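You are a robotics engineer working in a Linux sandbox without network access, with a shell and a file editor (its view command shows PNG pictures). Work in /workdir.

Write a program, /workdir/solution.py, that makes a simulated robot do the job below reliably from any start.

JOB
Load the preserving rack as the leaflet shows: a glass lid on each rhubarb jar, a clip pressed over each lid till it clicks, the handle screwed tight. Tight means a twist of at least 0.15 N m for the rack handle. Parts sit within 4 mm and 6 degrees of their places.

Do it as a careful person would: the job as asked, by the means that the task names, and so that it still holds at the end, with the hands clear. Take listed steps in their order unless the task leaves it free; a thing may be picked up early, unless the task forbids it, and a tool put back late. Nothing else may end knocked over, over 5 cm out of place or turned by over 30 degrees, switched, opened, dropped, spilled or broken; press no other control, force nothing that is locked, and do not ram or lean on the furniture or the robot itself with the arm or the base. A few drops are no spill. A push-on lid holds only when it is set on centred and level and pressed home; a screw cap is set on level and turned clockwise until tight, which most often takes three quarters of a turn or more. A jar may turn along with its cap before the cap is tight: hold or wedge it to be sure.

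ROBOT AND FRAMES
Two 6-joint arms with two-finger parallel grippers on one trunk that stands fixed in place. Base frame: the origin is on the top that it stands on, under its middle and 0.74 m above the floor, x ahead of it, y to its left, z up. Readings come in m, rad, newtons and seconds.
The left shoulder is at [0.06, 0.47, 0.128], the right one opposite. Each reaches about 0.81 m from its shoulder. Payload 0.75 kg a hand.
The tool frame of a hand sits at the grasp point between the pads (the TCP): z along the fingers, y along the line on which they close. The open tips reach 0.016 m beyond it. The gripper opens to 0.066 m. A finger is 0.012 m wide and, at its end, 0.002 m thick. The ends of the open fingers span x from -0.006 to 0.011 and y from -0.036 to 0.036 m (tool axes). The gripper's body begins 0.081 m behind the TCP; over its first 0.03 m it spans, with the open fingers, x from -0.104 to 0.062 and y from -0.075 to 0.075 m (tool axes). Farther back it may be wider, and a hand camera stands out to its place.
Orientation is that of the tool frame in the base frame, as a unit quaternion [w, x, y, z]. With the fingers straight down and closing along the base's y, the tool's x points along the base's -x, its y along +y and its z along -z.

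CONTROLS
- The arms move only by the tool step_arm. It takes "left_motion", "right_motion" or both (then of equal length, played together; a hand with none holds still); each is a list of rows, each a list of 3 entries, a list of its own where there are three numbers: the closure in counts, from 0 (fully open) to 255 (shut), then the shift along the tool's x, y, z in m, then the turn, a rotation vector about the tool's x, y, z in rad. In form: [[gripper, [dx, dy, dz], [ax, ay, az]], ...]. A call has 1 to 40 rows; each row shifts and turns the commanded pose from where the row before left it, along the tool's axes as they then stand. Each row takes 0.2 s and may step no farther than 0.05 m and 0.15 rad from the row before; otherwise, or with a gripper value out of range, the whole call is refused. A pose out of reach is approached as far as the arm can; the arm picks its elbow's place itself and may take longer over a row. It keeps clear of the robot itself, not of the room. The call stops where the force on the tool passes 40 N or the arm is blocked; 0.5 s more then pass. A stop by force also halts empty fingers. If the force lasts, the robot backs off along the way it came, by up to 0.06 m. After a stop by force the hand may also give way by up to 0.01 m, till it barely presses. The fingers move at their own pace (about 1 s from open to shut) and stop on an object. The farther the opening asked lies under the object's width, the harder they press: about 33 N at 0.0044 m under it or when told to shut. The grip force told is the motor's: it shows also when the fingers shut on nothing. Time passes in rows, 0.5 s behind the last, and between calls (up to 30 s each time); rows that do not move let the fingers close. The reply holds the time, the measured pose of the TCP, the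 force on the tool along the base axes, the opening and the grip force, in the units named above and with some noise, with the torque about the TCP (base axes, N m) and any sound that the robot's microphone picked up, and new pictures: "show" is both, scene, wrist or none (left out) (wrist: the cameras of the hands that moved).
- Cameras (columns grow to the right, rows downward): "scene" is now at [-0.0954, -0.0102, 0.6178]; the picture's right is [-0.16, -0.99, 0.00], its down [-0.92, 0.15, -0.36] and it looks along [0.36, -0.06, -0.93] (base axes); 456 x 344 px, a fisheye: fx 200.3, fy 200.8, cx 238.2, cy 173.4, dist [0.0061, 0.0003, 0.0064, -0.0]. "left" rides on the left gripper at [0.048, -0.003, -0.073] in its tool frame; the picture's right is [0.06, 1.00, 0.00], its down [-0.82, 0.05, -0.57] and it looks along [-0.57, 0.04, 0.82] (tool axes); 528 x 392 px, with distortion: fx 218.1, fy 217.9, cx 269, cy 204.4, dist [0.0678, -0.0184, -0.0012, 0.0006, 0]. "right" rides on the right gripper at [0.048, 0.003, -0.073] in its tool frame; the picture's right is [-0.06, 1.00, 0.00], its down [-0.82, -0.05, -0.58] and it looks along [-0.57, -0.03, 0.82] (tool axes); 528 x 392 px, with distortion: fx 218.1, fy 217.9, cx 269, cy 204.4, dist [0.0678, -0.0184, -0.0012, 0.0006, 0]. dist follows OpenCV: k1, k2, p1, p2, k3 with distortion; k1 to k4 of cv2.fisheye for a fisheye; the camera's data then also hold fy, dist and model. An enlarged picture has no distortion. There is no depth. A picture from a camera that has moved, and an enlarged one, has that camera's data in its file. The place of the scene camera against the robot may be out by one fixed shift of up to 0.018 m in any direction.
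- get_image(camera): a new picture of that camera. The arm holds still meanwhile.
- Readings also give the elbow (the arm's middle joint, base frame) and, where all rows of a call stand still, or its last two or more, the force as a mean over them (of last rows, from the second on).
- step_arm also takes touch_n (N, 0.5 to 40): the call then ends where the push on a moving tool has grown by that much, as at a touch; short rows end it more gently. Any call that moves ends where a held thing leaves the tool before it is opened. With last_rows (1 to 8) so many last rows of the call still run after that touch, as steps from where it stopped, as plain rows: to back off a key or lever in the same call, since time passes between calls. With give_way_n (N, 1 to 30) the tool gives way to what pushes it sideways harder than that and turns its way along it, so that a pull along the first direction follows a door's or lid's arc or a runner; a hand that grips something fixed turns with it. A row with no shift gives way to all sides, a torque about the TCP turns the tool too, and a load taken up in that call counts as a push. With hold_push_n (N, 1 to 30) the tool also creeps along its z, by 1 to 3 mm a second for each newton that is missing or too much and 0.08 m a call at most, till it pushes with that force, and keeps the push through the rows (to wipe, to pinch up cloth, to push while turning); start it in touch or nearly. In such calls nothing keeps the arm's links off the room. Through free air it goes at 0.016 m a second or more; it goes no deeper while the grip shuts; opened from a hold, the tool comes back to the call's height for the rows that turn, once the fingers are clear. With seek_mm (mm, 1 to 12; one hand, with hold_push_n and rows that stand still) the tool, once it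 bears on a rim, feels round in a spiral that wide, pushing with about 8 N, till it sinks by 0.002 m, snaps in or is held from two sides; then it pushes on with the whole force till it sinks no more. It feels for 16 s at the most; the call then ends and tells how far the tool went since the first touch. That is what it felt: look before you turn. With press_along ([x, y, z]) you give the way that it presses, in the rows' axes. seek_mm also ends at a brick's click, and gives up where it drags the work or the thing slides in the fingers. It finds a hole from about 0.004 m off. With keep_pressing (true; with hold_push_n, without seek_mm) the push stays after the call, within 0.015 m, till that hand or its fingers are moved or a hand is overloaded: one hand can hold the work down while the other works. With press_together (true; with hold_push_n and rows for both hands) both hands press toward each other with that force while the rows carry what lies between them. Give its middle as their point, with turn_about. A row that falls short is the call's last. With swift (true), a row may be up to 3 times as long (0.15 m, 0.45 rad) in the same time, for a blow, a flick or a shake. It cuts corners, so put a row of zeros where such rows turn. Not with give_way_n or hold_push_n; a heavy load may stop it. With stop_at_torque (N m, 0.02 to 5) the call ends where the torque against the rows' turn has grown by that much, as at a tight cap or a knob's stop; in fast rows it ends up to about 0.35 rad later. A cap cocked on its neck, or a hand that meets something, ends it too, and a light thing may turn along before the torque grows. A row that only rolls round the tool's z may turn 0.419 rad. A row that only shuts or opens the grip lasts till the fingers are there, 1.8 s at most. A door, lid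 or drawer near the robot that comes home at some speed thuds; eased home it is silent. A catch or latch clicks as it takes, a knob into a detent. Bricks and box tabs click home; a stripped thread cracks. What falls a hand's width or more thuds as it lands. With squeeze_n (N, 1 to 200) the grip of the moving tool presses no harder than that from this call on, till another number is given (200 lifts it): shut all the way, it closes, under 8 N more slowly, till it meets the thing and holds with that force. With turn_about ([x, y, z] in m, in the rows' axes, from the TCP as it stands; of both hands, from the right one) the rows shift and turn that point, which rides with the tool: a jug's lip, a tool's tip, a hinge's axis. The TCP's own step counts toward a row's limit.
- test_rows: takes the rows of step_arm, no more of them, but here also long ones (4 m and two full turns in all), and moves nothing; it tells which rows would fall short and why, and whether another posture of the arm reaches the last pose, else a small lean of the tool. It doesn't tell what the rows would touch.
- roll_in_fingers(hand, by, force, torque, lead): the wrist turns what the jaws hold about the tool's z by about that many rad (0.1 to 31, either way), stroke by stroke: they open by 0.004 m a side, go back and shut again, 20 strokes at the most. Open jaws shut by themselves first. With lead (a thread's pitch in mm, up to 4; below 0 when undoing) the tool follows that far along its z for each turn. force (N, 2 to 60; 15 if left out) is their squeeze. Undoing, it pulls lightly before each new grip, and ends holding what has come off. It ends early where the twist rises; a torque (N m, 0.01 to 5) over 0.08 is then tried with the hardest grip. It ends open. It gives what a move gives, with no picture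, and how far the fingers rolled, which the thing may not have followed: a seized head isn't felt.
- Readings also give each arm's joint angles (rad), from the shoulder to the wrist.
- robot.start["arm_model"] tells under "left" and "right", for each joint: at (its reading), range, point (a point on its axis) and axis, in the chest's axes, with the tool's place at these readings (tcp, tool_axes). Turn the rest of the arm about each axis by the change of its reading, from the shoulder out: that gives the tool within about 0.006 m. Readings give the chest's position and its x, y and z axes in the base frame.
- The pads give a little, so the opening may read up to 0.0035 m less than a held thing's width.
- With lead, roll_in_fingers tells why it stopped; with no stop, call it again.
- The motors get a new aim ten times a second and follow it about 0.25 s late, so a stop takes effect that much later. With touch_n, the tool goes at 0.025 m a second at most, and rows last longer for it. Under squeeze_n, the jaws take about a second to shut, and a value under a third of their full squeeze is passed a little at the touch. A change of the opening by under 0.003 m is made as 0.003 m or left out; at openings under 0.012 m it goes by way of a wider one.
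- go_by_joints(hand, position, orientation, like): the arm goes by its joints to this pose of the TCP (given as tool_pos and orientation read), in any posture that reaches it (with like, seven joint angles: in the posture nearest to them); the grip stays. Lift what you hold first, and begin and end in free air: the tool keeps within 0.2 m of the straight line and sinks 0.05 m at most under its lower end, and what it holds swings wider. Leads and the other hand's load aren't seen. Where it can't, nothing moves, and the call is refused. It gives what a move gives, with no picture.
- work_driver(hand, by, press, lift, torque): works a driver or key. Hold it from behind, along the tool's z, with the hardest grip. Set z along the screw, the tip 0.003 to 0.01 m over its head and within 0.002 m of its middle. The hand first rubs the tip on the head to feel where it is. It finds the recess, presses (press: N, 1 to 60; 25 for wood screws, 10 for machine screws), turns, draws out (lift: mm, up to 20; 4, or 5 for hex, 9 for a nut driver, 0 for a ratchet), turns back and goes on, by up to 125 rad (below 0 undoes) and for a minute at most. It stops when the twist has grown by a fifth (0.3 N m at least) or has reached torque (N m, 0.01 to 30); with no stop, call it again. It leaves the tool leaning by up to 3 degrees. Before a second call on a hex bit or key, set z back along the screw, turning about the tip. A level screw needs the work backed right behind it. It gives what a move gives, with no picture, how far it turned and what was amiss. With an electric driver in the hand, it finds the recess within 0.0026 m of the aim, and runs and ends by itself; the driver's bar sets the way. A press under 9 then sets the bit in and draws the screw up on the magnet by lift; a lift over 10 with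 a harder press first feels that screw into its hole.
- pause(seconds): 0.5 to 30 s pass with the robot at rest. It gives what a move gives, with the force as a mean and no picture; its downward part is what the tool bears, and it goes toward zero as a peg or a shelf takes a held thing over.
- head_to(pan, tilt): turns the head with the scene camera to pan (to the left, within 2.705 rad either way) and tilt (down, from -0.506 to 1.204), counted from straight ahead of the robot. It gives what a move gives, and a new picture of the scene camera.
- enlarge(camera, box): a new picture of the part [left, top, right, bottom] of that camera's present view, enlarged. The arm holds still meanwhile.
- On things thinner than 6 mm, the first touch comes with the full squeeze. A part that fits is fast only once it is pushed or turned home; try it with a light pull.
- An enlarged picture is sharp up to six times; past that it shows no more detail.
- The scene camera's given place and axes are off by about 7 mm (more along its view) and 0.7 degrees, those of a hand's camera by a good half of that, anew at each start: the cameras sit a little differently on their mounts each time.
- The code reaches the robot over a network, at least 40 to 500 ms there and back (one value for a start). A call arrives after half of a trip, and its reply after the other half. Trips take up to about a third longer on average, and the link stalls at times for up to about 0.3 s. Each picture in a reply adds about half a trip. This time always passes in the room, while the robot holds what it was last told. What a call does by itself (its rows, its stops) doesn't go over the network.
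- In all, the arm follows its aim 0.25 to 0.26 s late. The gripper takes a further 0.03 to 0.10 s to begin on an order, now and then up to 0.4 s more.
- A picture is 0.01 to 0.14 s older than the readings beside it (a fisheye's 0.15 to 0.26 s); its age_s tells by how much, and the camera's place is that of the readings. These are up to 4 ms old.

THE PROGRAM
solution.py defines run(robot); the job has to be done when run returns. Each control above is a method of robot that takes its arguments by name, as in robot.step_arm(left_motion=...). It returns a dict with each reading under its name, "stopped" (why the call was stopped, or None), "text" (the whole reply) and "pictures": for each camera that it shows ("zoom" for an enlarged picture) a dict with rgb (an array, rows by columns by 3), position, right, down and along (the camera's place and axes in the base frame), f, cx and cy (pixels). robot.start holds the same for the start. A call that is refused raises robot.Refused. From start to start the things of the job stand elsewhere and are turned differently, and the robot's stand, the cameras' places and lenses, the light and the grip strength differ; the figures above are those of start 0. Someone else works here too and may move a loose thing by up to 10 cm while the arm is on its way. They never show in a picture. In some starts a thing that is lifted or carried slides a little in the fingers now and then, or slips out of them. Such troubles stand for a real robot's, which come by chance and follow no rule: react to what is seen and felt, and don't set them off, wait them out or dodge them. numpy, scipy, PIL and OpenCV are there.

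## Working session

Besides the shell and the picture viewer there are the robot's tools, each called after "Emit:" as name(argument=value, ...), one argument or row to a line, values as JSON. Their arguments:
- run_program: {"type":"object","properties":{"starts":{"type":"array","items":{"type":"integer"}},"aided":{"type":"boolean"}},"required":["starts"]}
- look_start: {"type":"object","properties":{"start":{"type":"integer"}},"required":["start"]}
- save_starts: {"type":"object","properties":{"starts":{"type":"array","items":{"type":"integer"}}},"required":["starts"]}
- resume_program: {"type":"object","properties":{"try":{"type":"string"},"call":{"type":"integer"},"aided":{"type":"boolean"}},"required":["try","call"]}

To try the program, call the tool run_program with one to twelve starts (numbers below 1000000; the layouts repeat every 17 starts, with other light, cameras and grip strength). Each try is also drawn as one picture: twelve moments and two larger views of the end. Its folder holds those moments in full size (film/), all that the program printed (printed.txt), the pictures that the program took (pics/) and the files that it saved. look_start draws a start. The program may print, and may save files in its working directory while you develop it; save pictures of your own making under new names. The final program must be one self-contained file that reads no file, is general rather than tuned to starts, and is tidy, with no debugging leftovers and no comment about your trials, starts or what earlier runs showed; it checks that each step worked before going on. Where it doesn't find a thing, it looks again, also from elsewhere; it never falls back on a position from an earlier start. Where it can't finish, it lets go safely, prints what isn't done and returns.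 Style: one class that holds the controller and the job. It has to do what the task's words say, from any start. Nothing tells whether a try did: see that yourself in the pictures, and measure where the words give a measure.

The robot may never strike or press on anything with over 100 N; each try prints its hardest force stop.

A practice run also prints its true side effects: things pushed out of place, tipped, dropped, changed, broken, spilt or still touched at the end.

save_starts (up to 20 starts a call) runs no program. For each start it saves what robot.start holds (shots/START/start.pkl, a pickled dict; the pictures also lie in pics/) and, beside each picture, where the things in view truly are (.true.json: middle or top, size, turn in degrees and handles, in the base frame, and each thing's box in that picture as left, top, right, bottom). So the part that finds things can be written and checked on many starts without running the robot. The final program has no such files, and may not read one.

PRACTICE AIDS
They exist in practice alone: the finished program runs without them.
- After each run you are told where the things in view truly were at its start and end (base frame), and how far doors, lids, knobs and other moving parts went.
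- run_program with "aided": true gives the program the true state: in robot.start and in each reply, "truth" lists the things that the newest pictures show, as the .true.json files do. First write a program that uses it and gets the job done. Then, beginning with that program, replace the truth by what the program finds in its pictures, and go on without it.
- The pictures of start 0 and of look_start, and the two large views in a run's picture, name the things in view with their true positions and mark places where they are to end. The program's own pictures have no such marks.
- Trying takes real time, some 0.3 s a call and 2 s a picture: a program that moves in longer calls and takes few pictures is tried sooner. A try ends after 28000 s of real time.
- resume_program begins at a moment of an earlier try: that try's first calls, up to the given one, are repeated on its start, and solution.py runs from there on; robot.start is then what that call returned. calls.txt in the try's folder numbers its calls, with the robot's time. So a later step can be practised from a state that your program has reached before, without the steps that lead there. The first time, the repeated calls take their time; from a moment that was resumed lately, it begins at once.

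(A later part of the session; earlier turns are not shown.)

```bash
cd /workdir; cat src/a_geometry.py src/b_vision.py
```

```text
"""Loads the preserving rack: four jars, a glass lid and a spring clip on each, and the screwed handle.

Parts are found by fitting edge models to the pictures.  The arms are soft and their readings are
skewed, so every grasp and every placing is steered by the hand's own camera.
"""
from contextlib import suppress
from functools import partial
from types import SimpleNamespace

import cv2
import numpy as np
from scipy.spatial.transform import Rotation

UP = np.array([0.0, 0.0, 1.0])
FLAT = np.array([1.0, 1.0, 0.0])
OPEN, SHUT = 0, 255
FULL_OPENING = 0.066


# ---------------------------------------------------------------- geometry

def unit(v):
    return v / (np.linalg.norm(v, axis=-1, keepdims=True) + 1e-12)


def norm(v):
    return np.linalg.norm(v, axis=-1)


def turn(vector):
    return Rotation.from_rotvec(vector).as_matrix()


def turn_of(matrix):
    return Rotation.from_matrix(matrix).as_rotvec()


def about_y(angle):
    c, s = np.cos(angle), np.sin(angle)
    return np.array([[c, 0, s], [0, 1, 0], [-s, 0, c]])


def about_z(angle):
    c, s = np.cos(angle), np.sin(angle)
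    return np.array([[c, -s, 0], [s, c, 0], [0, 0, 1]])


def wrap(angle, period=2 * np.pi):
    return (angle + period / 2) % period - period / 2


def yaw_of(R):
    return np.arctan2(R[1, 0] - R[0, 1], R[0, 0] + R[1, 1])


def tilt_of(R):
    return np.arccos(np.clip(R[2, 2], -1, 1))


def hand_axes(heading, lean=0.0):
    """Fingers down, leaning by `lean` toward `heading`, with the camera on the side behind."""
    return about_z(heading) @ about_y(np.pi - lean)


def heading_of(R):
    return np.arctan2(-R[0, 1], R[1, 1])


def between(start, end, step, angle_step):
    """Poses from just after `start` up to `end`, no farther apart than the given steps."""
    (p0, R0), (p1, R1) = start, end
    spin = turn_of(R0.T @ R1)
    count = max(1, int(np.ceil(max(norm(p1 - p0) / step, norm(spin) / angle_step))))
    return [(p0 + (p1 - p0) * i / count, R0 @ turn(spin * i / count)) for i in range(1, count + 1)]


# ---------------------------------------------------------------- the arms

SHOULDER = {"left": np.array([0.06, 0.47, 0.128]), "right": np.array([0.06, -0.47, 0.128])}
UPPER_ARM, FOREARM, HAND = np.array([0.05955, 0.0, 0.3]), 0.3, 0.1997
WRIST_REACH = 0.583
JOINT_RANGE = np.array([[-3.0, -1.75, 0.1, -2.3, 0.22, -2.9], [3.0, 1.18, 2.75, 2.3, 2.05, 2.9]])


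def bearing(hand, p):
    return np.arctan2(p[1] - SHOULDER[hand][1], p[0] - SHOULDER[hand][0])


def chain(hand, q):
    """Place and axis of each joint, and the pose of the tool."""
    R = about_z(q[0])
    axes = [UP, R[:, 1], R[:, 1]]
    R = R @ about_y(q[1])
    elbow = SHOULDER[hand] + R @ UPPER_ARM
    R = R @ about_y(q[2])
    wrist = elbow + R[:, 2] * FOREARM
    R = R @ about_z(q[3])
    axes += [R[:, 2], R[:, 1]]
    R = R @ about_y(q[4]) @ about_z(q[5])
    places = [SHOULDER[hand], SHOULDER[hand], elbow, wrist, wrist, wrist]
    return np.array(places), np.array(axes + [R[:, 2]]), (wrist + R[:, 2] * HAND, R)


def joints_for(hand, p, R, near=None):
    wrist = p - R[:, 2] * HAND - SHOULDER[hand]
    upper, kink = norm(UPPER_ARM), np.arctan2(UPPER_ARM[0], UPPER_ARM[2])
    bend = np.arccos(np.clip((wrist @ wrist - upper ** 2 - FOREARM ** 2) / (2 * upper * FOREARM), -1, 0.99))
    rise = np.arctan2(norm(wrist[:2]), wrist[2]) - np.arctan2(FOREARM * np.sin(bend), upper + FOREARM * np.cos(bend))
    waist = np.arctan2(wrist[1], wrist[0])
    M = (about_z(waist) @ about_y(rise + bend)).T @ R
    q = np.array([waist, rise - kink, bend + kink, np.arctan2(M[1, 2], M[0, 2]),
                  np.arccos(np.clip(M[2, 2], -1, 1)), np.arctan2(M[2, 1], -M[2, 0])])
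    if near is None:
        return q
    flipped = q * [1, 1, 1, 1, -1, 1] + [0, 0, 0, np.pi, 0, np.pi]
    return min((near + wrap(option - near) for option in (q, flipped)), key=lambda option: np.abs(option - near).sum())


def in_reach(hand, p, R):
    """Whether the pose leaves the joints some room; the more the hand leans, the straighter the elbow may be."""
    q = joints_for(hand, p, R)
    stretch = norm(p - R[:, 2] * HAND - SHOULDER[hand]) - 0.016 * norm(R[:2, 2])
    return stretch < WRIST_REACH and np.all(q > JOINT_RANGE[0]) and np.all(q < JOINT_RANGE[1])


def joint_lag(hand, q):
    """How far each soft joint sags under the arm's weight, and how far friction makes it trail."""
    places, axes, (tool, _) = chain(hand, q)

    def lever(point, joint):
        return axes[joint] @ np.cross(UP, point - places[joint])

    elbow, wrist = places[2], places[3]
    shoulder_load = (0.9 * lever(elbow, 1) + lever(wrist, 1) + 0.5 * lever(tool, 1)) / 2.4
    elbow_load = (lever(wrist, 2) + 0.5 * lever(tool, 2)) / 1.5
    sag = -np.array([0, 60 * shoulder_load, 22 * elbow_load, 40 * lever(tool, 3), 30 * lever(tool, 4), 0])
    play = np.array([2.5, 8 + 31 * abs(shoulder_load), 7, 2, 3.5, 2.5])
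    return sag / 1000, play / 1000


def gripper_points(opening):
    """Points on the outside of the gripper, in tool axes."""
    points = []
    for side in (-1, 1):
        for back in np.linspace(0, 0.09, 7):
            y = side * (opening / 2 + 0.002 + 0.4 * back)
            points += [[0.008 + 0.2 * back, y, 0.016 - back], [-0.004 - 0.35 * back, y, 0.016 - back]]
        points.append([0.062, side * 0.018, -0.066])
    points += [[x, y, z] for x in (-0.104, -0.05, 0.0, 0.062) for y in np.linspace(-0.075, 0.075, 5)
               for z in (-0.081, -0.12)]
    return np.array(points)


# ---------------------------------------------------------------- edge models
# An edge list has a row for each sample: point, tangent, cue and weight.  RED edges have the
# redder side, DARK edges the darker side, on the tangent's left as the camera sees it.

ANY, RED, DARK = 0, 1, 2
CUE, WEIGHT = 6, 7


def edge_list(points, tangents, cue, weight):
    n = len(points)
    return np.column_stack([points, np.broadcast_to(tangents, (n, 3)), np.full(n, cue), np.full(n, weight)])


def segment(a, b, cue=ANY, n=8, weight=1.0):
    a, b = np.array(a, float), np.array(b, float)
    return edge_list(a + (np.arange(n)[:, None] + 0.5) / n * (b - a), unit(b - a), cue, weight)


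def ring(radius, z, cue=ANY, n=40, weight=1.0, way=1):
    angle = np.arange(n) * 2 * np.pi / n
    c, s = np.cos(angle), np.sin(angle)
    return edge_list(np.c_[radius * c, radius * s, np.full(n, z)], way * np.c_[-s, c, 0 * c], cue, weight)


def flanks(radius, z0, z1, eye, cue=ANY, n=8, weight=1.0):
    """The two straight outlines of an upright cylinder."""
    distance, toward = norm(eye[:2]), np.arctan2(eye[1], eye[0])
    aside = np.arccos(min(1, radius / distance))
    lines = []
    for angle, heights in ((toward + aside, (z0, z1)), (toward - aside, (z1, z0))):
        ends = [[radius * np.cos(angle), radius * np.sin(angle), z] for z in heights]
        lines.append(segment(*ends, cue, n, weight * (distance > radius)))
    return np.vstack(lines)


def block_outline(centre, half, rounding, eye, cue):
    half, eye = half - rounding, eye - centre
    lines = []
    for k in range(3):
        i, j = (k + 1) % 3, (k + 2) % 3
        for si, sj in ((-1, -1), (-1, 1), (1, -1), (1, 1)):
            if (si * eye[i] > half[i]) != (sj * eye[j] > half[j]):
                middle, along = np.zeros(3), np.eye(3)[k]
                middle[i], middle[j] = si * half[i], sj * half[j]
                outward = unit(np.cross(along, eye - middle))
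                way = np.sign(outward @ middle)
                middle += centre + way * outward * rounding
                lines.append(segment(middle - way * along * half[k], middle + way * along * half[k], cue, 8))
    return np.vstack(lines)


def weighted(edges, factor):
    edges[:, WEIGHT] *= factor
    return edges


def near_side(edges, eye):
    return ((eye[:2] - edges[:, :2]) * edges[:, :2]).sum(1) > 0


def near_half(edges, eye):
    return edges[near_side(edges, eye)]


def far_half(edges, eye):
    return edges[~near_side(edges, eye)]


def radius_seen_at(edges, eye, z):
    """How far from the axis the lines of sight through the edges pass the height z."""
    return norm(eye[:2] + (edges[:, :2] - eye[:2]) * (z - eye[2]) / (edges[:, 2:3] - eye[2] + 1e-9))


def behind_box(points, eye, centre, half):
    sight = eye - points + 1e-12
    a, b = (centre - half - points) / sight, (centre + half - points) / sight
    return np.maximum(np.minimum(a, b).max(1), 0) < np.minimum(np.maximum(a, b).min(1), 1)


def behind_cylinder(points, eye, radius, z0, z1):
    sight = eye - points + 1e-12
    t0, t1 = np.sort(np.clip([(z0 - points[:, 2]) / sight[:, 2], (z1 - points[:, 2]) / sight[:, 2]], 0, 1), axis=0)
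    t = np.clip(-(points[:, :2] * sight[:, :2]).sum(1) / (sight[:, :2] ** 2).sum(1), t0, t1)
    return (t1 > t0) & (norm(points[:, :2] + t[:, None] * sight[:, :2]) < radius)


def jar_outline(eye):
    mouth, fruit, top = ring(0.0241, 0.075, RED), ring(0.0236, 0.0641, RED), ring(0.028, 0.075)
    mouth[radius_seen_at(mouth, eye, 0.0641) > 0.0236, CUE:] = ANY, 0.5
    return np.vstack([mouth, fruit[radius_seen_at(fruit, eye, 0.075) < 0.0241],
                      weighted(top, 1 - 0.6 * near_side(top, eye)), near_half(ring(0.028, 0.0669), eye),
                      near_half(ring(0.0251, 0.0059, RED, weight=0.5), eye),
                      near_half(ring(0.0276, 0.001, weight=0.5), eye),
                      flanks(0.0251, 0.008, 0.052, eye, RED, weight=0.5), flanks(0.0276, 0.004, 0.052, eye, weight=0.5)])


def lid_outline(eye):
    rubber = ring(0.028, 0.0085, RED)
    rubber[near_side(rubber, eye), 2] -= 0.0024
    return np.vstack([rubber, ring(0.0226, 0.0085, RED, way=-1), far_half(ring(0.0275, 0.018, weight=0.5), eye)])


CLIP_BLOCK = np.array([0, 0, 0.0336]), np.array([0.0097, 0.0067, 0.0064])


def clip_outline(eye):
    x, y, z = 0.0295, 0.0092, 0.0272
    front = y * np.sign(eye[1])
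    steel = np.vstack([line for side in (-1, 1) for line in (
        segment([-x, side * y, z], [x, side * y, z], n=16), segment([side * x, -y, z], [side * x, y, z], n=6),
        segment([side * x, front, 0.025], [side * x, front, 0.007], n=6, weight=0.5))])
    centre, half = CLIP_BLOCK
    return np.vstack([block_outline(centre, half, 0.0015, eye, RED),
                      steel[~behind_box(steel[:, :3], eye, centre, half + 0.001 * FLAT)]])


CUPS = np.array([[0.045, 0.045, 0], [-0.045, 0.045, 0], [-0.045, -0.045, 0], [0.045, -0.045, 0]])
CUP_FLOOR, CUP_RIM = 0.007, 0.027


def rack_outline(eye):
    lines = [ring(0.009, 0.0155, n=12)]
    for k, cup in enumerate(CUPS):
        for line in ring(0.0314, CUP_RIM, n=32), near_half(ring(0.0314, CUP_FLOOR, n=24, weight=0.4), eye - cup):
            line[:, :3] += cup
            lines.append(line)
        R = about_z(k * np.pi / 2)
        z = 0 if R[:, 0] @ eye > 0.0834 else CUP_FLOOR
        lines.append(segment(R @ [0.0834, -0.06, z], R @ [0.0834, 0.06, z], n=16))
    edges = np.vstack(lines)
    for cup in CUPS:
        points = edges[:, :3] - cup
        edges = edges[(norm(points[:, :2]) < 0.032) | ~behind_cylinder(points, eye - cup, 0.033, 0, CUP_RIM)]
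    return edges


def handle_outline(eye):
    shaft = np.vstack([flanks(0.0047, 0.036, 0.106, eye, n=12), flanks(0.0078, 0.001, 0.028, eye, n=6),
                       near_half(ring(0.0075, 0.0, n=16), eye)])
    shoulder = far_half(ring(0.0157, 0.1354, n=24), eye)
    return np.vstack([shaft[~behind_cylinder(shaft[:, :3], eye, 0.0165, 0.114, 0.141)],
                      flanks(0.0157, 0.1144, 0.1354, eye), near_half(ring(0.0157, 0.1144, n=24), eye),
                      ring(0.0118, 0.141, n=20), shoulder[radius_seen_at(shoulder, eye, 0.141) > 0.0133]])


def holder_outline(eye):
    top = ring(0.018, 0.04, RED, n=28)
    top[near_side(top, eye), CUE:] = ANY, 0.4
    return np.vstack([top, ring(0.0093, 0.04, DARK, n=16), flanks(0.018, 0.002, 0.038, eye, RED, n=6),
                      near_half(ring(0.018, 0, RED, n=28), eye)])


RIDGE = np.array([0, 0.056, 0.263])


def leaflet_outline(eye):
    """A leaning card on a flat foot, both paler than the table."""
    face = np.array([[-0.21, -0.093, 0.005], RIDGE - [0.21, 0, 0], RIDGE + [0.21, 0, 0], [0.21, -0.093, 0.005]])
    foot = np.array([[-0.21, -0.096, 0.002], [-0.21, 0.096, 0.002], [0.21, 0.096, 0.002], [0.21, -0.096, 0.002]])
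    face = face[::1 if np.cross(face[3] - face[0], face[1] - face[0]) @ (eye - face[0]) > 0 else -1]
    sides = list(zip(face, np.roll(face, -1, 0)))
    low = np.vstack([segment(a, b, DARK, n) for a, b, n in zip(foot, foot[1:], (10, 20, 10))])
    free = np.any([(low[:, :3] - eye) @ np.cross(a - eye, b - eye) < 0 for a, b in sides], axis=0)
    return np.vstack([segment(a, b, DARK, int(60 * norm(b - a))) for a, b in sides] + [low[free]])


def finger_outline(opening):
    lines = []
    for side in (-1, 1):
        front, rear = np.array([0.0075, side * opening / 2, 0.016]), np.array([-0.0025, side * opening / 2, 0.016])
        outer = front + [0, side * 0.002, 0]
        for a, b in ((outer + np.array([0.216, side * 0.397, -1]) * 0.025, outer),
                     (0.9 * front + 0.1 * rear, 0.1 * front + 0.9 * rear),
                     (rear, rear + np.array([-0.353, side * 0.095, -1]) * 0.03)):
            lines.append(segment(*((a, b)[::side]), DARK, 10))
    return np.vstack(lines)


def kind(name, outline, solids, **more):
    """`solids` are upright cylinders (x, y, radius, foot, top) that enclose the part."""
    return SimpleNamespace(name=name, outline=outline, solids=np.array(solids), height=max(s[4] for s in solids), **more)


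# sure: the quality of a fit that shows it is there; mark: the height that pictures fix best; grip: the height that the pads take; depth: where on the
# pads, beyond the TCP; width: between the pads; lean: the most with which it is put in its place;
# seat: the height of its foot on the rack; entry: how far it slides down onto that seat.
JAR = kind("jar", jar_outline, [[0, 0, 0.029, 0, 0.074]],
           sure=0.36, mark=0.072, grip=0.06, depth=0.0, width=0.056, lean=0.36, seat=0.007, entry=0.02)
LID = kind("lid", lid_outline, [[0, 0, 0.029, 0.004, 0.018]],
           sure=0.36, mark=0.0085, grip=0.0135, depth=0.01, width=0.056, lean=0.36, seat=0.076, entry=0.006)
CLIP = kind("clip", clip_outline, [[x, 0, 0.012, 0, 0.028] for x in (-0.023, -0.008, 0.008, 0.023)] + [[0, 0, 0.012, 0.027, 0.04]],
            sure=0.3, mark=0.03, grip=0.0355, depth=0.01, width=0.019, lean=0.22, seat=0.068, entry=0.026)
HANDLE = kind("handle", handle_outline, [[0, 0, 0.006, 0, 0.107], [0, 0, 0.017, 0.107, 0.141]],
              sure=0.2, mark=0.125, grip=0.124, depth=0.0, width=0.031, lean=np.inf, seat=0.02, entry=0.004)
RACK = kind("rack", rack_outline, [[x, y, 0.033, 0, CUP_RIM] for x, y, _ in CUPS])
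LEAFLET = kind("leaflet", leaflet_outline, [[x, y, 0.04, 0, top] for x in np.linspace(-0.18, 0.18, 7)
                                            for y, top in ((-0.06, 0.1), (-0.01, 0.2), (0.056, 0.265))], width=0.003)
HOLDER = kind("holder", holder_outline, [[0, 0, 0.018, 0, 0.04]])
BOARD = 0.009


def new_part(of_kind, p, yaw=0.0):
    return SimpleNamespace(kind=of_kind, p=np.array(p, float), R=about_z(yaw))


def without(parts, unwanted):
    return [part for part in parts if not any(part is other for other in unwanted)]


def moved(edges, p, R):
    return np.column_stack([edges[:, :3] @ R.T + p, edges[:, 3:6] @ R.T, edges[:, CUE:]])


def copied(part, pivot, shift, spin):
    return SimpleNamespace(kind=part.kind, p=pivot + shift + spin @ (part.p - pivot), R=spin @ part.R)


def posed(parts, shift, angle=0.0):
    """Copies of the parts, turned about the first of them and shifted."""
    return [copied(part, parts[0].p, shift, about_z(angle)) for part in parts]


def visible_edges(eye, parts, others):
    """The edges of the parts that none of the others hides from the eye."""
    found = []
    for part in parts:
        edges = moved(part.kind.outline(part.R.T @ (eye - part.p)), part.p, part.R)
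        for other in others:
            if other is not part and norm(np.cross(other.p - eye, unit(part.p - eye))) < 0.25:
                points, from_eye = (edges[:, :3] - other.p) @ other.R, (eye - other.p) @ other.R
                for x, y, *cylinder in other.kind.solids:
                    edges[behind_cylinder(points - [x, y, 0], from_eye - [x, y, 0], *cylinder), WEIGHT] = 0
        found.append(edges[edges[:, WEIGHT] > 0])
    return np.vstack(found)


# ---------------------------------------------------------------- pictures

def make_view(picture):
    rgb = np.asarray(picture["rgb"])
    return SimpleNamespace(rgb=rgb, log=np.log(rgb.astype(np.float32) + 12), slopes={},
                           eye=np.array(picture["position"], float),
                           axes=np.array([picture["right"], picture["down"], picture["along"]], float),
                           f=np.array([picture["f"], picture.get("fy", picture["f"])]),
                           centre=np.array([picture["cx"], picture["cy"]]), dist=picture.get("dist"),
                           fisheye=picture.get("model") == "fisheye", hidden=np.zeros(rgb.shape[:2], np.uint8))


def project(view, points):
    seen = (points - view.eye) @ view.axes.T
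    xy, z, k = seen[..., :2], seen[..., 2:], view.dist
    r = norm(xy)[..., None] + 1e-12
    if view.fisheye:
        angle = np.arctan2(r, z)
        xy = xy * angle * np.polyval([*k[::-1], 1], angle ** 2) / r
    else:
        xy = xy / np.maximum(z, 0.2 * r)
        if k is not None:
            r2 = np.minimum((xy ** 2).sum(-1, keepdims=True), 3)
            skewed = np.array([k[3], k[2]])
            xy = xy * (1 + k[0] * r2 + k[1] * r2 ** 2 + 2 * (xy @ skewed)[..., None]) + r2 * skewed
    return xy * view.f + view.centre


def edge_pixels(view, points, tangents):
    """Where edge points lie in the picture, their normals there, and which of them are in sight."""
    pixels = project(view, points)
    along = unit(project(view, points + tangents * 1e-4) - pixels)
    limit = np.array(view.hidden.shape[::-1]) - 3
    index = np.clip(pixels, 0, limit).astype(int)
    sight = np.all((pixels > 2) & (pixels < limit), -1) & (view.hidden[index[..., 1], index[..., 0]] == 0)
    return pixels, along[..., ::-1] * [1, -1], sight


def edge_response(view, pixels, normals, cue, blur):
    """The contrast across supposed edges, and a score from -1 to 1 for how like an edge they are."""
    if blur not in view.slopes:
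        smooth = cv2.GaussianBlur(view.log, (0, 0), blur) * np.float32(np.hypot(blur, 1) / 8)
        view.slopes[blur] = [cv2.Sobel(smooth, cv2.CV_32F, *order) for order in ((1, 0), (0, 1))]
    gx, gy = [cv2.remap(slope, pixels.astype(np.float32), None, cv2.INTER_LINEAR) for slope in view.slopes[blur]]
    nx, ny = normals[..., :1], normals[..., 1:]

    def contrast(slope):
        red, light = slope[..., 0] - slope[..., 1], slope.mean(-1)
        return np.where(cue == ANY, np.hypot(light, red), np.where(cue == RED, 1.5 * red, -light))

    across, along = contrast(gx * nx + gy * ny), np.abs(contrast(gy * nx - gx * ny))
    return across, (across - along * (cue == ANY)) / (np.hypot(across, along) + np.where(cue == DARK, 0.06, 0.02))


def grid(half, step, heights=(0.0,)):
    ticks = np.arange(-round(half / step), round(half / step) + 1) * step
    return np.array([[x, y, z] for x in ticks for y in ticks for z in heights])


def shift_scores(view, edges, shifts, blur=2.0):
    """How well the picture shows the edges under each of the shifts."""
    scores = []
    for some in np.array_split(shifts, 1 + len(shifts) * len(edges) // 200000):
        pixels, normals, sight = edge_pixels(view, edges[:, :3] + some[:, None], edges[:, 3:6])
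        weight = sight * edges[:, WEIGHT]
        score = edge_response(view, pixels, normals, edges[:, CUE], blur)[1]
        scores.append((score * weight).sum(1) / (0.7 * weight.sum(1) + 0.3 * edges[:, WEIGHT].sum()))
    return np.concatenate(scores)


def peaks(shifts, scores, count, apart):
    """The indices of the best scores whose shifts lie apart from each other."""
    scores, found = scores.copy(), []
    for _ in range(count):
        if scores.max() > -np.inf:
            found.append(scores.argmax())
            scores[norm(shifts[:, :2] - shifts[found[-1], :2]) < apart] = -np.inf
    return found


def nearest_edges(view, pixels, normals, cue, reach):
    """The offset along each normal to the likeliest edge in the picture, and how sure that is."""
    offsets = np.arange(-int(2.5 * reach + 2), int(2.5 * reach + 2) + 1.0)
    strength, score = edge_response(view, pixels + offsets[:, None, None] * normals, normals, cue, 1.0)
    peak = (strength[1:-1] > strength[:-2]) & (strength[1:-1] >= strength[2:])
    sure = peak * np.maximum(score[1:-1], 0) ** 2 * np.exp(-0.5 * (offsets[1:-1, None] / reach) ** 2)
    best, each = sure.argmax(0), np.arange(len(pixels))
    a, b, c = strength[best, each], strength[best + 1, each], strength[best + 2, each]
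    return offsets[best + 1] + np.clip(0.5 * (a - c) / (a - 2 * b + c - 1e-9), -0.5, 0.5), sure[best, each]


REACHES = 5, 4, 3, 3, 2, 2, 1.5, 1.5, 1, 1


def track(view, edges, pivot, spread, shift=(0, 0, 0), axes=np.eye(3), reaches=REACHES):
    """Fits the edges to the picture as a rigid body.

    `spread` is the expected size of its shift and of its turn about the pivot, along `axes`.
    Returns the shift, the turn and the share of the edges in sight that were met.
    """
    if len(edges) < 10:
        return np.array(shift, float), np.eye(3), 0.0
    scale = np.kron(np.eye(2), axes) * spread
    state = np.linalg.solve(scale, np.r_[shift, 0, 0, 0])
    for reach in reaches:
        motion = scale @ state
        spin = turn(motion[3:])
        arms = (edges[:, :3] - pivot) @ spin.T
        points = pivot + motion[:3] + arms
        pixels, normals, sight = edge_pixels(view, points, edges[:, 3:6] @ spin.T)
        push = np.stack([((project(view, points + d * 1e-5) - pixels) * normals).sum(1) * 1e5 for d in np.eye(3)], 1)
        jacobian = np.hstack([push, np.cross(arms, push)]) @ scale
        offsets, sure = nearest_edges(view, pixels, normals, edges[:, CUE], reach)
        weight = sight * edges[:, WEIGHT]
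        firm = jacobian.T * (sure * weight / (reach ** 2 + 2))
        state = state + np.linalg.solve(firm @ jacobian + np.eye(6), firm @ offsets - state)
    motion = scale @ state
    return motion[:3], turn(motion[3:]), (sure * weight).sum() / (weight.sum() + 8)


def sightings(view, parts, shifts, angles=(0.0,), others=(), count=3):
    """The likeliest places of the parts, as one upright body: pairs of quality and posed copies, best first."""
    distance, step = norm(view.eye - parts[0].p), np.diff(np.unique(shifts[:, 0]))[0]
    blur = np.clip(round(0.4 * step * view.f[0] / distance), 1.5, 4)
    tiles, scores = np.round(shifts[:, :2] / (0.5 * distance)), np.zeros((len(angles), len(shifts)))
    for tile in np.unique(tiles, axis=0):
        inside = np.all(tiles == tile, axis=1)
        middle = shifts[inside].mean(0)
        for k, angle in enumerate(angles):
            body = posed(parts, middle, angle)
            edges = visible_edges(view.eye, body, body)
            scores[k, inside] = shift_scores(view, edges[::1 + len(edges) // 120], shifts[inside] - middle, blur)
    found = []
    for k in peaks(shifts, scores.max(0), count, max(0.02, 2.5 * step)):
        body = posed(parts, shifts[k], angles[scores[:, k].argmax()])
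        edges = visible_edges(view.eye, body, body + list(others))
        shift, spin, quality = track(view, edges, body[0].p, [step, step, 0.004, 0.01, 0.01, 0.1])
        found.append((quality, posed(body, shift, yaw_of(spin))))
    return sorted(found, key=lambda pair: -pair[0])


def best_of(pairs):
    return max(pairs, key=lambda pair: pair[0])
```

```bash
cd /workdir; cat src/c_control.py
```

```text
# ---------------------------------------------------------------- the job

TRIES = 4
SURE = 0.3

# Twists as the wrist reads them, in N m, with some 0.05 of its own friction: the one aimed at, and
# the one that will do if the rack turns along.  THREAD is the least that the handle turns till then, in rad.
TIGHT, FIRM, THREAD = 0.3, 0.22, 12

TILES = [np.array([x, y, 0.0]) for x in (0.1, 0.4, 0.7) for y in (-0.25, 0.05, 0.35)]

# The leaflet stands in the left arm's way.  It waits behind the arm, and gets there by this lane
# (x, y, yaw in degrees) between the arm's foot and the camera's mast.
LANE = [(np.array([x, y, 0.0]), about_z(np.radians(yaw))) for x, y, yaw in
        ((0.15, 0.265, 25), (0.05, 0.235, 8), (-0.05, 0.205, 5), (-0.14, 0.18, 12), (-0.21, 0.14, 30))]
RIDGE_AXES = turn([np.radians(150), 0, 0])
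RIDGE_GRASP = RIDGE + 0.026 * RIDGE_AXES[:, 2]


class RackLoader:
    """The controller of the two arms and the job itself.  A step that goes wrong raises RuntimeError."""

    def __init__(self, robot):
        self.robot, self.now, self.clicked = robot, robot.start, False
        self.left, self.right = self.new_arm("left"), self.new_arm("right")
        self.lose_aim(self.left)
        self.lose_aim(self.right)
        self.scene_shift = np.zeros(3)
        self.leaflet = self.leaflet_home = self.rack = None
        self.leaflet_known = False
        self.cups = [SimpleNamespace(point=cup, parts=[], tried=False) for cup in CUPS]
        self.stud = SimpleNamespace(point=np.zeros(3), parts=[], tried=False)
        self.loose, self.vacated, self.screwed = [], [], 0.0

    @staticmethod
    def new_arm(name):
        # aim: the commanded pose; way: how each joint last turned; trim and usual_trim: what the lag
        # model misses; skew: the turn from the read to the true axes; lens: the camera's shift.
        return SimpleNamespace(name=name, aim=None, aim_known=False, jaws=OPEN, held=None,
                               way=np.zeros(6), trim=np.zeros(6), usual_trim=np.zeros(6),
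                               skew=np.eye(3), skew_doubt=0.06, lens=np.zeros(3))

    def assembly(self):
        """The rack and what is in place on it."""
        return [self.rack] + [part for slot in (*self.cups, self.stud) for part in slot.parts] if self.rack else []

    def parts(self):
        for arm in self.left, self.right:
            if arm.held:
                self.carried(arm)
        return self.assembly() + self.loose + ([self.leaflet] if self.leaflet else [])

    # ------------------------------------------------------------ readings

    def call(self, control, **arguments):
        reply = getattr(self.robot, control)(**arguments)
        if "left_tool_pos" in reply:
            self.now = reply
        self.clicked |= any(sound in line for line in reply["text"].splitlines() if line.startswith("heard")
                            for sound in ("snap", "click"))
        return reply

    def read_pose(self, arm):
        w, x, y, z = self.now[arm.name + "_orientation"]
        return np.array(self.now[arm.name + "_tool_pos"]), Rotation.from_quat([x, y, z, w]).as_matrix()

    def read_joints(self, arm):
        rough = np.delete(self.now[arm.name + "_joint angles"], 2) * ([-1, 1, 1, -1, 1, -1] if arm is self.left else 1)
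        return joints_for(arm.name, *self.read_pose(arm), rough)

    def opening(self, arm):
        return self.now[arm.name + "_opening"]

    def twist(self, arm):
        """The torque against a clockwise turn of the tool."""
        return -self.read_pose(arm)[1][:, 2] @ self.now[arm.name + "_wrist_torque"]

    @staticmethod
    def skew_at(arm, p):
        waist = about_z(bearing(arm.name, p))
        return waist @ arm.skew @ waist.T

    def pose(self, arm):
        p, R = self.read_pose(arm)
        return p, self.skew_at(arm, p) @ R

    # ------------------------------------------------------------ motion

    def fix_aim(self, arm):
        """Makes the commanded pose known by commanding one; the hand must be in free air."""
        if not arm.aim_known:
            p, R = self.read_pose(arm)
            with suppress(self.robot.Refused):
                self.call("go_by_joints", hand=arm.name, position=(p + 0.012 * UP).tolist(),
                          orientation=list(self.now[arm.name + "_orientation"]))
                arm.aim, arm.aim_known, arm.trim = (p + 0.012 * UP, R), True, arm.usual_trim

    def lose_aim(self, arm):
        q = self.read_joints(arm)
        sag, play = joint_lag(arm.name, q)
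        arm.aim, arm.aim_known = chain(arm.name, q + sag + arm.way * play)[2], False

    def play(self, arm, rows, **options):
        short = False
        for first in range(0, len(rows), 40):
            reply = self.call("step_arm", **{arm.name + "_motion": rows[first:first + 40]}, **options)
            stop, short = reply["stopped"] or "", short or "out of reach" in reply["text"]
            if stop:
                arm.aim, arm.aim_known, arm.way = self.read_pose(arm), False, np.zeros(6)
            elif short:
                self.lose_aim(arm)
            if arm.held and ("left the tool" in stop or self.opening(arm) < arm.held.kind.width / 2):
                lost, arm.held = self.carried(arm), None
                raise RuntimeError(f"the {lost.kind.name} slipped out of the fingers")
            if stop:
                raise RuntimeError(stop)

    @staticmethod
    def still(arm, count=1):
        return [[arm.jaws, [0, 0, 0], [0, 0, 0]]] * count

    @staticmethod
    def rows_to(arm, pose):
        rows = []
        for p, R in between(arm.aim, pose, 0.049, 0.148):
            last_p, last_R = arm.aim
            rows.append([arm.jaws, (last_R.T @ (p - last_p)).tolist(), turn_of(last_R.T @ R).tolist()])
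            arm.aim = p, R
        return rows

    def glide(self, arm, poses, pace=0.035, learn=True):
        """Moves through the poses in straight lines, leading each joint by its sag and friction."""
        q, start, rows, shoulder_way = self.read_joints(arm), self.pose(arm), [], arm.way[1]
        origin = start[0]
        for end in poses:
            for p, R in between(start, end, pace, min(0.12, 4 * pace + 0.02)):
                ahead = joints_for(arm.name, p, self.skew_at(arm, p).T @ R, q)
                arm.way, q = np.clip(arm.way + (ahead - q) / 0.002, -1, 1), ahead
                if arm.aim_known and (norm(p - origin) > 0.05 or arm.way[1] * shoulder_way < -0.5):
                    arm.trim = arm.usual_trim
                sag, play = joint_lag(arm.name, q)
                rows += self.rows_to(arm, chain(arm.name, q + sag + arm.way * play + arm.trim)[2])
            start = end
        self.play(arm, rows + self.still(arm))
        if norm(self.pose(arm)[0] - start[0]) > 0.03:
            self.lose_aim(arm)
            raise RuntimeError(f"the {arm.name} hand does not get there")
        if learn:
            arm.trim = np.clip(arm.trim + q - self.read_joints(arm), -0.05, 0.05)
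            if arm.aim_known:
                arm.usual_trim = 0.93 * arm.usual_trim + 0.07 * arm.trim

    def shift(self, arm, step, pace=0.01, learn=True):
        p, R = self.pose(arm)
        self.glide(arm, [(p + step, R)], pace, learn)

    def steer(self, arm, point, goal, leeway=0.0009, headroom=0.002):
        """Brings a point that rides with the tool to the goal.

        The last millimetres sideways are left to the wrist, whose joints have the least friction.
        """
        miss = np.full(3, np.inf)
        for _ in range(6):
            p, R = self.pose(arm)
            before, miss, lever = miss, goal - p - R @ point, R @ (point + [0, 0, HAND])
            if norm(miss) > 0.006 and norm(miss - before) < 0.25 * norm(miss):
                raise RuntimeError(f"the {arm.name} hand is held up")
            if abs(miss[2]) > headroom or norm(miss[:2]) > 0.004:
                self.shift(arm, miss, 0.008)
            elif norm(miss[:2]) > leeway and -lever[2] > 0.7 * norm(lever):
                step = miss * FLAT - UP * (miss[:2] @ lever[:2]) / lever[2]
                turned = turn(np.cross(lever, step) / (lever @ lever)) @ R
                self.glide(arm, [(p + (turned - R)[:, 2] * HAND, turned)])
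            else:
                return

    def roll(self, arm, angle):
        count = int(abs(angle) / 0.4) + 1
        arm.aim = arm.aim[0], arm.aim[1] @ about_z(angle)
        self.play(arm, [[arm.jaws, [0, 0, 0], [0, 0, angle / count]]] * count + self.still(arm))

    def grip(self, arm, opening):
        arm.jaws = int(round(SHUT * (1 - opening / FULL_OPENING)))
        self.play(arm, self.still(arm))

    # ------------------------------------------------------------ room to move

    def carried(self, arm):
        """The held part, with its pose brought up to date."""
        part = arm.held
        p, R = self.pose(arm)
        part.p, part.R = p + R @ part.grasp[0], R @ part.grasp[1]
        return part

    def obstacles(self, but=None):
        """Rows of x, y, radius and top for everything that stands about."""
        return np.reshape([[*(part.p + part.R @ [x, y, 0])[:2], radius, part.p[2] + top]
                           for part in without(self.parts(), [self.left.held, self.right.held, but])
                           for x, y, radius, _, top in part.kind.solids], (-1, 4))

    @staticmethod
    def intrusion(points, obstacles, margin, ground=0.0):
        """How far the points would have to rise to clear the obstacles within the margin."""
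        near = norm(points[:, None, :2] - obstacles[:, :2]) < obstacles[:, 2] + margin
        return ((near * obstacles[:, 3]).max(1, initial=ground) - points[:, 2]).max()

    def bulk(self, arm):
        """Points on the gripper and on the foot of what it holds, in tool axes."""
        points = [gripper_points(self.opening(arm))]
        if arm.held:
            p, R = arm.held.grasp
            points += [(ring(radius, foot, n=8)[:, :3] + [x, y, 0]) @ R.T + p for x, y, radius, foot, _ in arm.held.kind.solids]
        return np.vstack(points)

    def raised_path(self, arm, stops):
        """Poses from here through the stops, raised over what is in the way; a held part stays low."""
        poses, bulk, obstacles = [self.pose(arm)], self.bulk(arm), self.obstacles()
        for stop in stops:
            poses += between(poses[-1], stop, 0.015, 0.07)
        places = np.array([p for p, _ in poses])
        along = np.r_[0, np.cumsum(norm(np.diff(places[:, :2], axis=0)))]
        gap = 0.014 if arm.held else 0.03
        least = places[:, 2] + gap + [self.intrusion(p + bulk @ R.T, obstacles, 0.012, BOARD) for p, R in poses]
        apart = np.abs(along[:, None] - along)
        places[:, 2] = np.max([(least - np.maximum(apart - 0.015, 0)).max(1),
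                               places[0, 2] - 0.5 * along, places[-1, 2] - 0.5 * apart[-1]], axis=0)
        return [(p, R) for p, (_, R) in zip(places, poses)]

    def travel(self, arm, p, R):
        """Goes to the pose, round or over what is in the way."""
        self.fix_aim(arm)
        start_p, start_R = self.pose(arm)
        half_turned, across = start_R @ turn(turn_of(start_R.T @ R) / 2), unit(np.cross(UP, p - start_p))

        def cost(poses):
            places = np.array([place for place, _ in poses])
            length = norm(np.diff(places[:, :2], axis=0)).sum()
            return length * (1 + 20 * places[:, 2].mean()) + sum(not in_reach(arm.name, *pose) for pose in poses)

        poses = min((self.raised_path(arm, [((start_p + p) / 2 + aside * across, half_turned), (p, R)])
                     for aside in (0, -0.04, 0.04, -0.08, 0.08, -0.13, 0.13)), key=cost)
        if arm.held:
            self.glide(arm, poses + [(p, R)], 0.022)
        else:
            self.glide(arm, poses[::2] + [poses[-1], (p, R)], 0.04)

    def rest(self, arm):
        x, y, _ = self.pose(arm)[0]
        if arm is self.left and x < 0.1 < y:
            self.follow_lane(arm, *LANE[0], 0.09)
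        p, R = SHOULDER[arm.name] * FLAT + [0.3, 0, 0.24], hand_axes(0)
        self.travel(arm, p + UP * max(self.intrusion(p + self.bulk(arm) @ R.T, self.obstacles(), 0.03) + 0.04, 0), R)

    # ------------------------------------------------------------ seeing with the hands

    def hand_view(self, arm, close_up=None, wide=None):
        """A picture of the hand's camera, from where the camera truly is, with the fingers blanked.

        With a wide view at hand, it can be enlarged round the point `close_up`.
        """
        if wide:
            corner = np.clip(project(wide, close_up) - [88, 66], 0, np.array(wide.hidden.shape[::-1]) - [176, 132])
            picture = self.call("enlarge", camera=arm.name, box=np.r_[corner, corner + [176, 132]].astype(int).tolist())
        else:
            picture = self.call("get_image", camera=arm.name)
        view = make_view(picture["pictures"]["zoom" if wide else arm.name])
        p, R = self.pose(arm)
        skew = self.skew_at(arm, p)
        view.eye, view.axes = p + skew @ (view.eye - p) + R @ arm.lens, view.axes @ skew.T
        w = self.opening(arm) / 2
        corners = np.array([[0.009, w - 0.0015, 0.018], [-0.005, w - 0.0015, 0.018], [-0.03, w + 0.003, -0.05],
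                            [0.024, w + 0.004, -0.05], [0.026, w + 0.04, -0.055], [0.009, w + 0.004, 0.018]])
        for side in (-1, 1):
            rim = np.linspace(corners, np.roll(corners, -1, 0), 6).reshape(-1, 3) * [1, side, 1]
            cv2.fillConvexPoly(view.hidden, cv2.convexHull(project(view, rim @ R.T + p).astype(np.int32)), 1)
        return view

    def find_lens(self, arm):
        """Tells from the open fingertips how the camera sits on its mount."""
        view = self.hand_view(arm)
        view.hidden[:] = 0
        p, R = self.pose(arm)
        edges = moved(finger_outline(self.opening(arm)), p, R)
        shifts = grid(0.008, 0.001, np.arange(-0.014, 0.015, 0.002)) @ view.axes
        shift = shifts[shift_scores(view, edges, shifts).argmax()]
        shift, _, quality = track(view, edges, p, [0.005] * 3 + [1e-5] * 3, shift, reaches=(3, 2, 2, 1, 1))
        if quality > SURE:
            arm.lens = arm.lens - R.T @ shift
        self.note("lens", round(quality, 2), arm.lens * 1e3)

    def fit(self, view, parts, mark, search, lean):
        """Fits the parts, as one body, to the view: a shift, a turn about the mark, and the quality."""
        edges, shifts = visible_edges(view.eye, parts, self.parts()), [np.zeros(3)]
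        if search and len(edges):
            shifts = grid(search, 0.002, (-0.008, 0, 0.008))
            shifts = shifts[peaks(shifts, shift_scores(view, edges[::1 + len(edges) // 300], shifts), 4, 0.008)]
        spread = [0.01 if search else 0.003] * 3 + [lean, lean, 0.1 if search else 0.02]
        shift, spin, quality = max((track(view, edges, mark, spread, shift) for shift in shifts), key=lambda fit: fit[2])
        self.note("locate", view, moved(moved(edges, -mark, np.eye(3)), mark + shift, spin), parts, shift, spin, quality)
        return shift, spin, quality

    def locate(self, arm, view, parts, mark, search, least=0.25):
        """Brings the poses of standing parts up to date; how they seem to lean corrects the arm's skew.

        `mark` is the point of them that is to come out truest.
        """
        shift, spin, quality = self.fit(view, parts, mark, search, arm.skew_doubt)
        if quality < least:
            raise RuntimeError(f"the {parts[0].kind.name} is not where it was")
        p, yaw = self.pose(arm)[0], about_z(yaw_of(spin))
        level = turn(-turn_of(spin @ yaw.T) * (1.0 if arm.skew_doubt > 0.03 else 0.6))
        waist = about_z(bearing(arm.name, p))
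        arm.skew, arm.skew_doubt = waist.T @ level @ waist @ arm.skew, max(0.02, arm.skew_doubt / 2)
        view.eye, view.axes = p + level @ (view.eye - p), view.axes @ level.T
        for part in parts:
            part.p, part.R = p + level @ (mark + shift - p) + yaw @ (part.p - mark), yaw @ part.R

    def locate_rack(self, view, point, search):
        """Locates the rack with its load, truest at a point of it; if it fits poorly, looks all round."""
        body = self.assembly()
        quality = self.fit(view, body, self.on_rack(point), search, self.left.skew_doubt)[2]
        if quality < 0.38:
            elsewhere = sightings(view, body, grid(0.12, 0.004), np.radians(np.arange(-30, 31, 6)),
                                  [self.left.held] if self.left.held else [])[0]
            self.note("wide", round(elsewhere[0], 2), (elsewhere[1][0].p - self.rack.p) * 1e3)
            if elsewhere[0] > max(quality + 0.06, 0.35):
                search = 0.004
                for part, seen in zip(body, elsewhere[1]):
                    part.p, part.R = seen.p, seen.R
        self.locate(self.left, view, body, self.on_rack(point), search)

    def locate_held(self, arm, view):
        """Measures how the held part lies between the pads; tells whether it is in sight and has not swung round."""
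        part, (p, R) = self.carried(arm), self.pose(arm)
        pads, spread = p + R[:, 2] * part.kind.depth, [0.004, 0.001, 0.004, 0.02, 0.06, 0.02]

        def fitted(swing, search):
            seen = copied(part, pads, 0, turn(swing * R[:, 1]))
            edges, shifts = visible_edges(view.eye, [seen], []), grid(search, 0.001)[:, [0, 2, 1]] @ R.T
            shift, spin, quality = track(view, edges, pads, spread, shifts[shift_scores(view, edges, shifts).argmax()], R,
                                         REACHES if search else REACHES[2:])
            return quality - 0.06 * (search > 0) - 0.04 * (swing != 0), swing, copied(seen, pads, shift, spin)

        fits = [fitted(0, 0), fitted(0, 0.014)]
        if best_of(fits)[0] < part.kind.sure:
            fits += [fitted(swing, 0.024) for swing in np.arange(-6, 7) * 0.15]
        quality, swing, seen = best_of(fits)
        self.note("held", view, visible_edges(view.eye, [seen], []), [part], R.T @ (seen.p - part.p), R.T @ seen.R @ part.R.T @ R, quality)
        if quality > 0.6 * part.kind.sure:
            part.grasp = R.T @ (seen.p - p), R.T @ seen.R
        return quality > 0.6 * part.kind.sure and abs(swing) < 0.2

    # ------------------------------------------------------------ seeing the whole table

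    def scene_view(self, control, **arguments):
        view = make_view(*self.call(control, camera="scene", **arguments)["pictures"].values())
        view.eye = view.eye + self.scene_shift
        return view

    def face(self, pan, tilt):
        self.call("head_to", pan=pan, tilt=tilt)
        return self.scene_view("get_image")

    def lookouts(self):
        """Batches of views, each with the middle of the ground it covers: from the head, then from the hands."""
        overview, batch = self.face(0.3, 1.05), []
        for middle in TILES:
            corners = project(overview, middle + grid(0.19, 0.19, (0, 0.12)))
            box = np.clip([corners.min(0), corners.max(0)], 0, overview.hidden.shape[::-1])
            batch.append((self.scene_view("enlarge", box=box.round().astype(int).ravel().tolist()), middle))
        yield batch
        for arm, x, y in (self.left, 0.6, 0.3), (self.left, 0.45, 0.05), (self.right, 0.2, -0.15):
            middle = np.array([x, y, 0.0])
            heading = bearing(arm.name, middle)
            self.travel(arm, middle + about_z(heading) @ [-0.09, 0, 0.22], hand_axes(heading, 0.1))
            view = self.hand_view(arm)
            self.rest(arm)
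            yield [(view, middle)]

    def survey(self):
        """Finds the rack and the parts that are not on it yet."""
        body = self.assembly() or [new_part(RACK, TILES[0], np.pi / 4)]
        wanted = {of_kind.name: count - sum(part.kind is of_kind for part in body)
                  for of_kind, count in ((JAR, 4), (LID, 4), (CLIP, 4), (HANDLE, 1))}
        racks, found = [], []
        for batch in self.lookouts():
            for view, middle in batch:
                racks += sightings(view, posed(body, (middle - body[0].p) * FLAT), grid(0.16, 0.008),
                                   np.radians(np.arange(-40, 41, 10)), count=2)
            quality, seen = best_of(racks)
            if quality < 0.26:
                continue
            self.rack = body[0]
            for part, copy in zip(body, seen):
                part.p, part.R = copy.p, copy.R
            for view, middle in batch:
                for kinds in [JAR], [LID], [CLIP], [HANDLE, HOLDER]:
                    if wanted[kinds[0].name]:
                        found += sightings(view, [new_part(of_kind, middle + BOARD * UP) for of_kind in kinds], grid(0.16, 0.005),
                                           np.arange(4) * np.pi / 4 if kinds[0] is CLIP else [0], body, count=7)
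            self.loose, missing = [], dict(wanted)
            for quality, parts in sorted(found, key=lambda pair: -pair[0]):
                apart = norm((parts[0].p - self.rack.p)[:2]) > 0.09 and all(norm(parts[0].p - other.p) > 0.04 for other in self.loose)
                if quality > SURE and apart and missing[parts[0].kind.name]:
                    self.loose += parts
                    missing[parts[0].kind.name] -= 1
                    self.note("found", quality, parts[0])
            self.note("survey", round(best_of(racks)[0], 2), self.rack.p * 1e3, missing)
            if not any(missing.values()):
                return
        if best_of(racks)[0] < 0.26:
            raise RuntimeError("the rack is not in sight")
```

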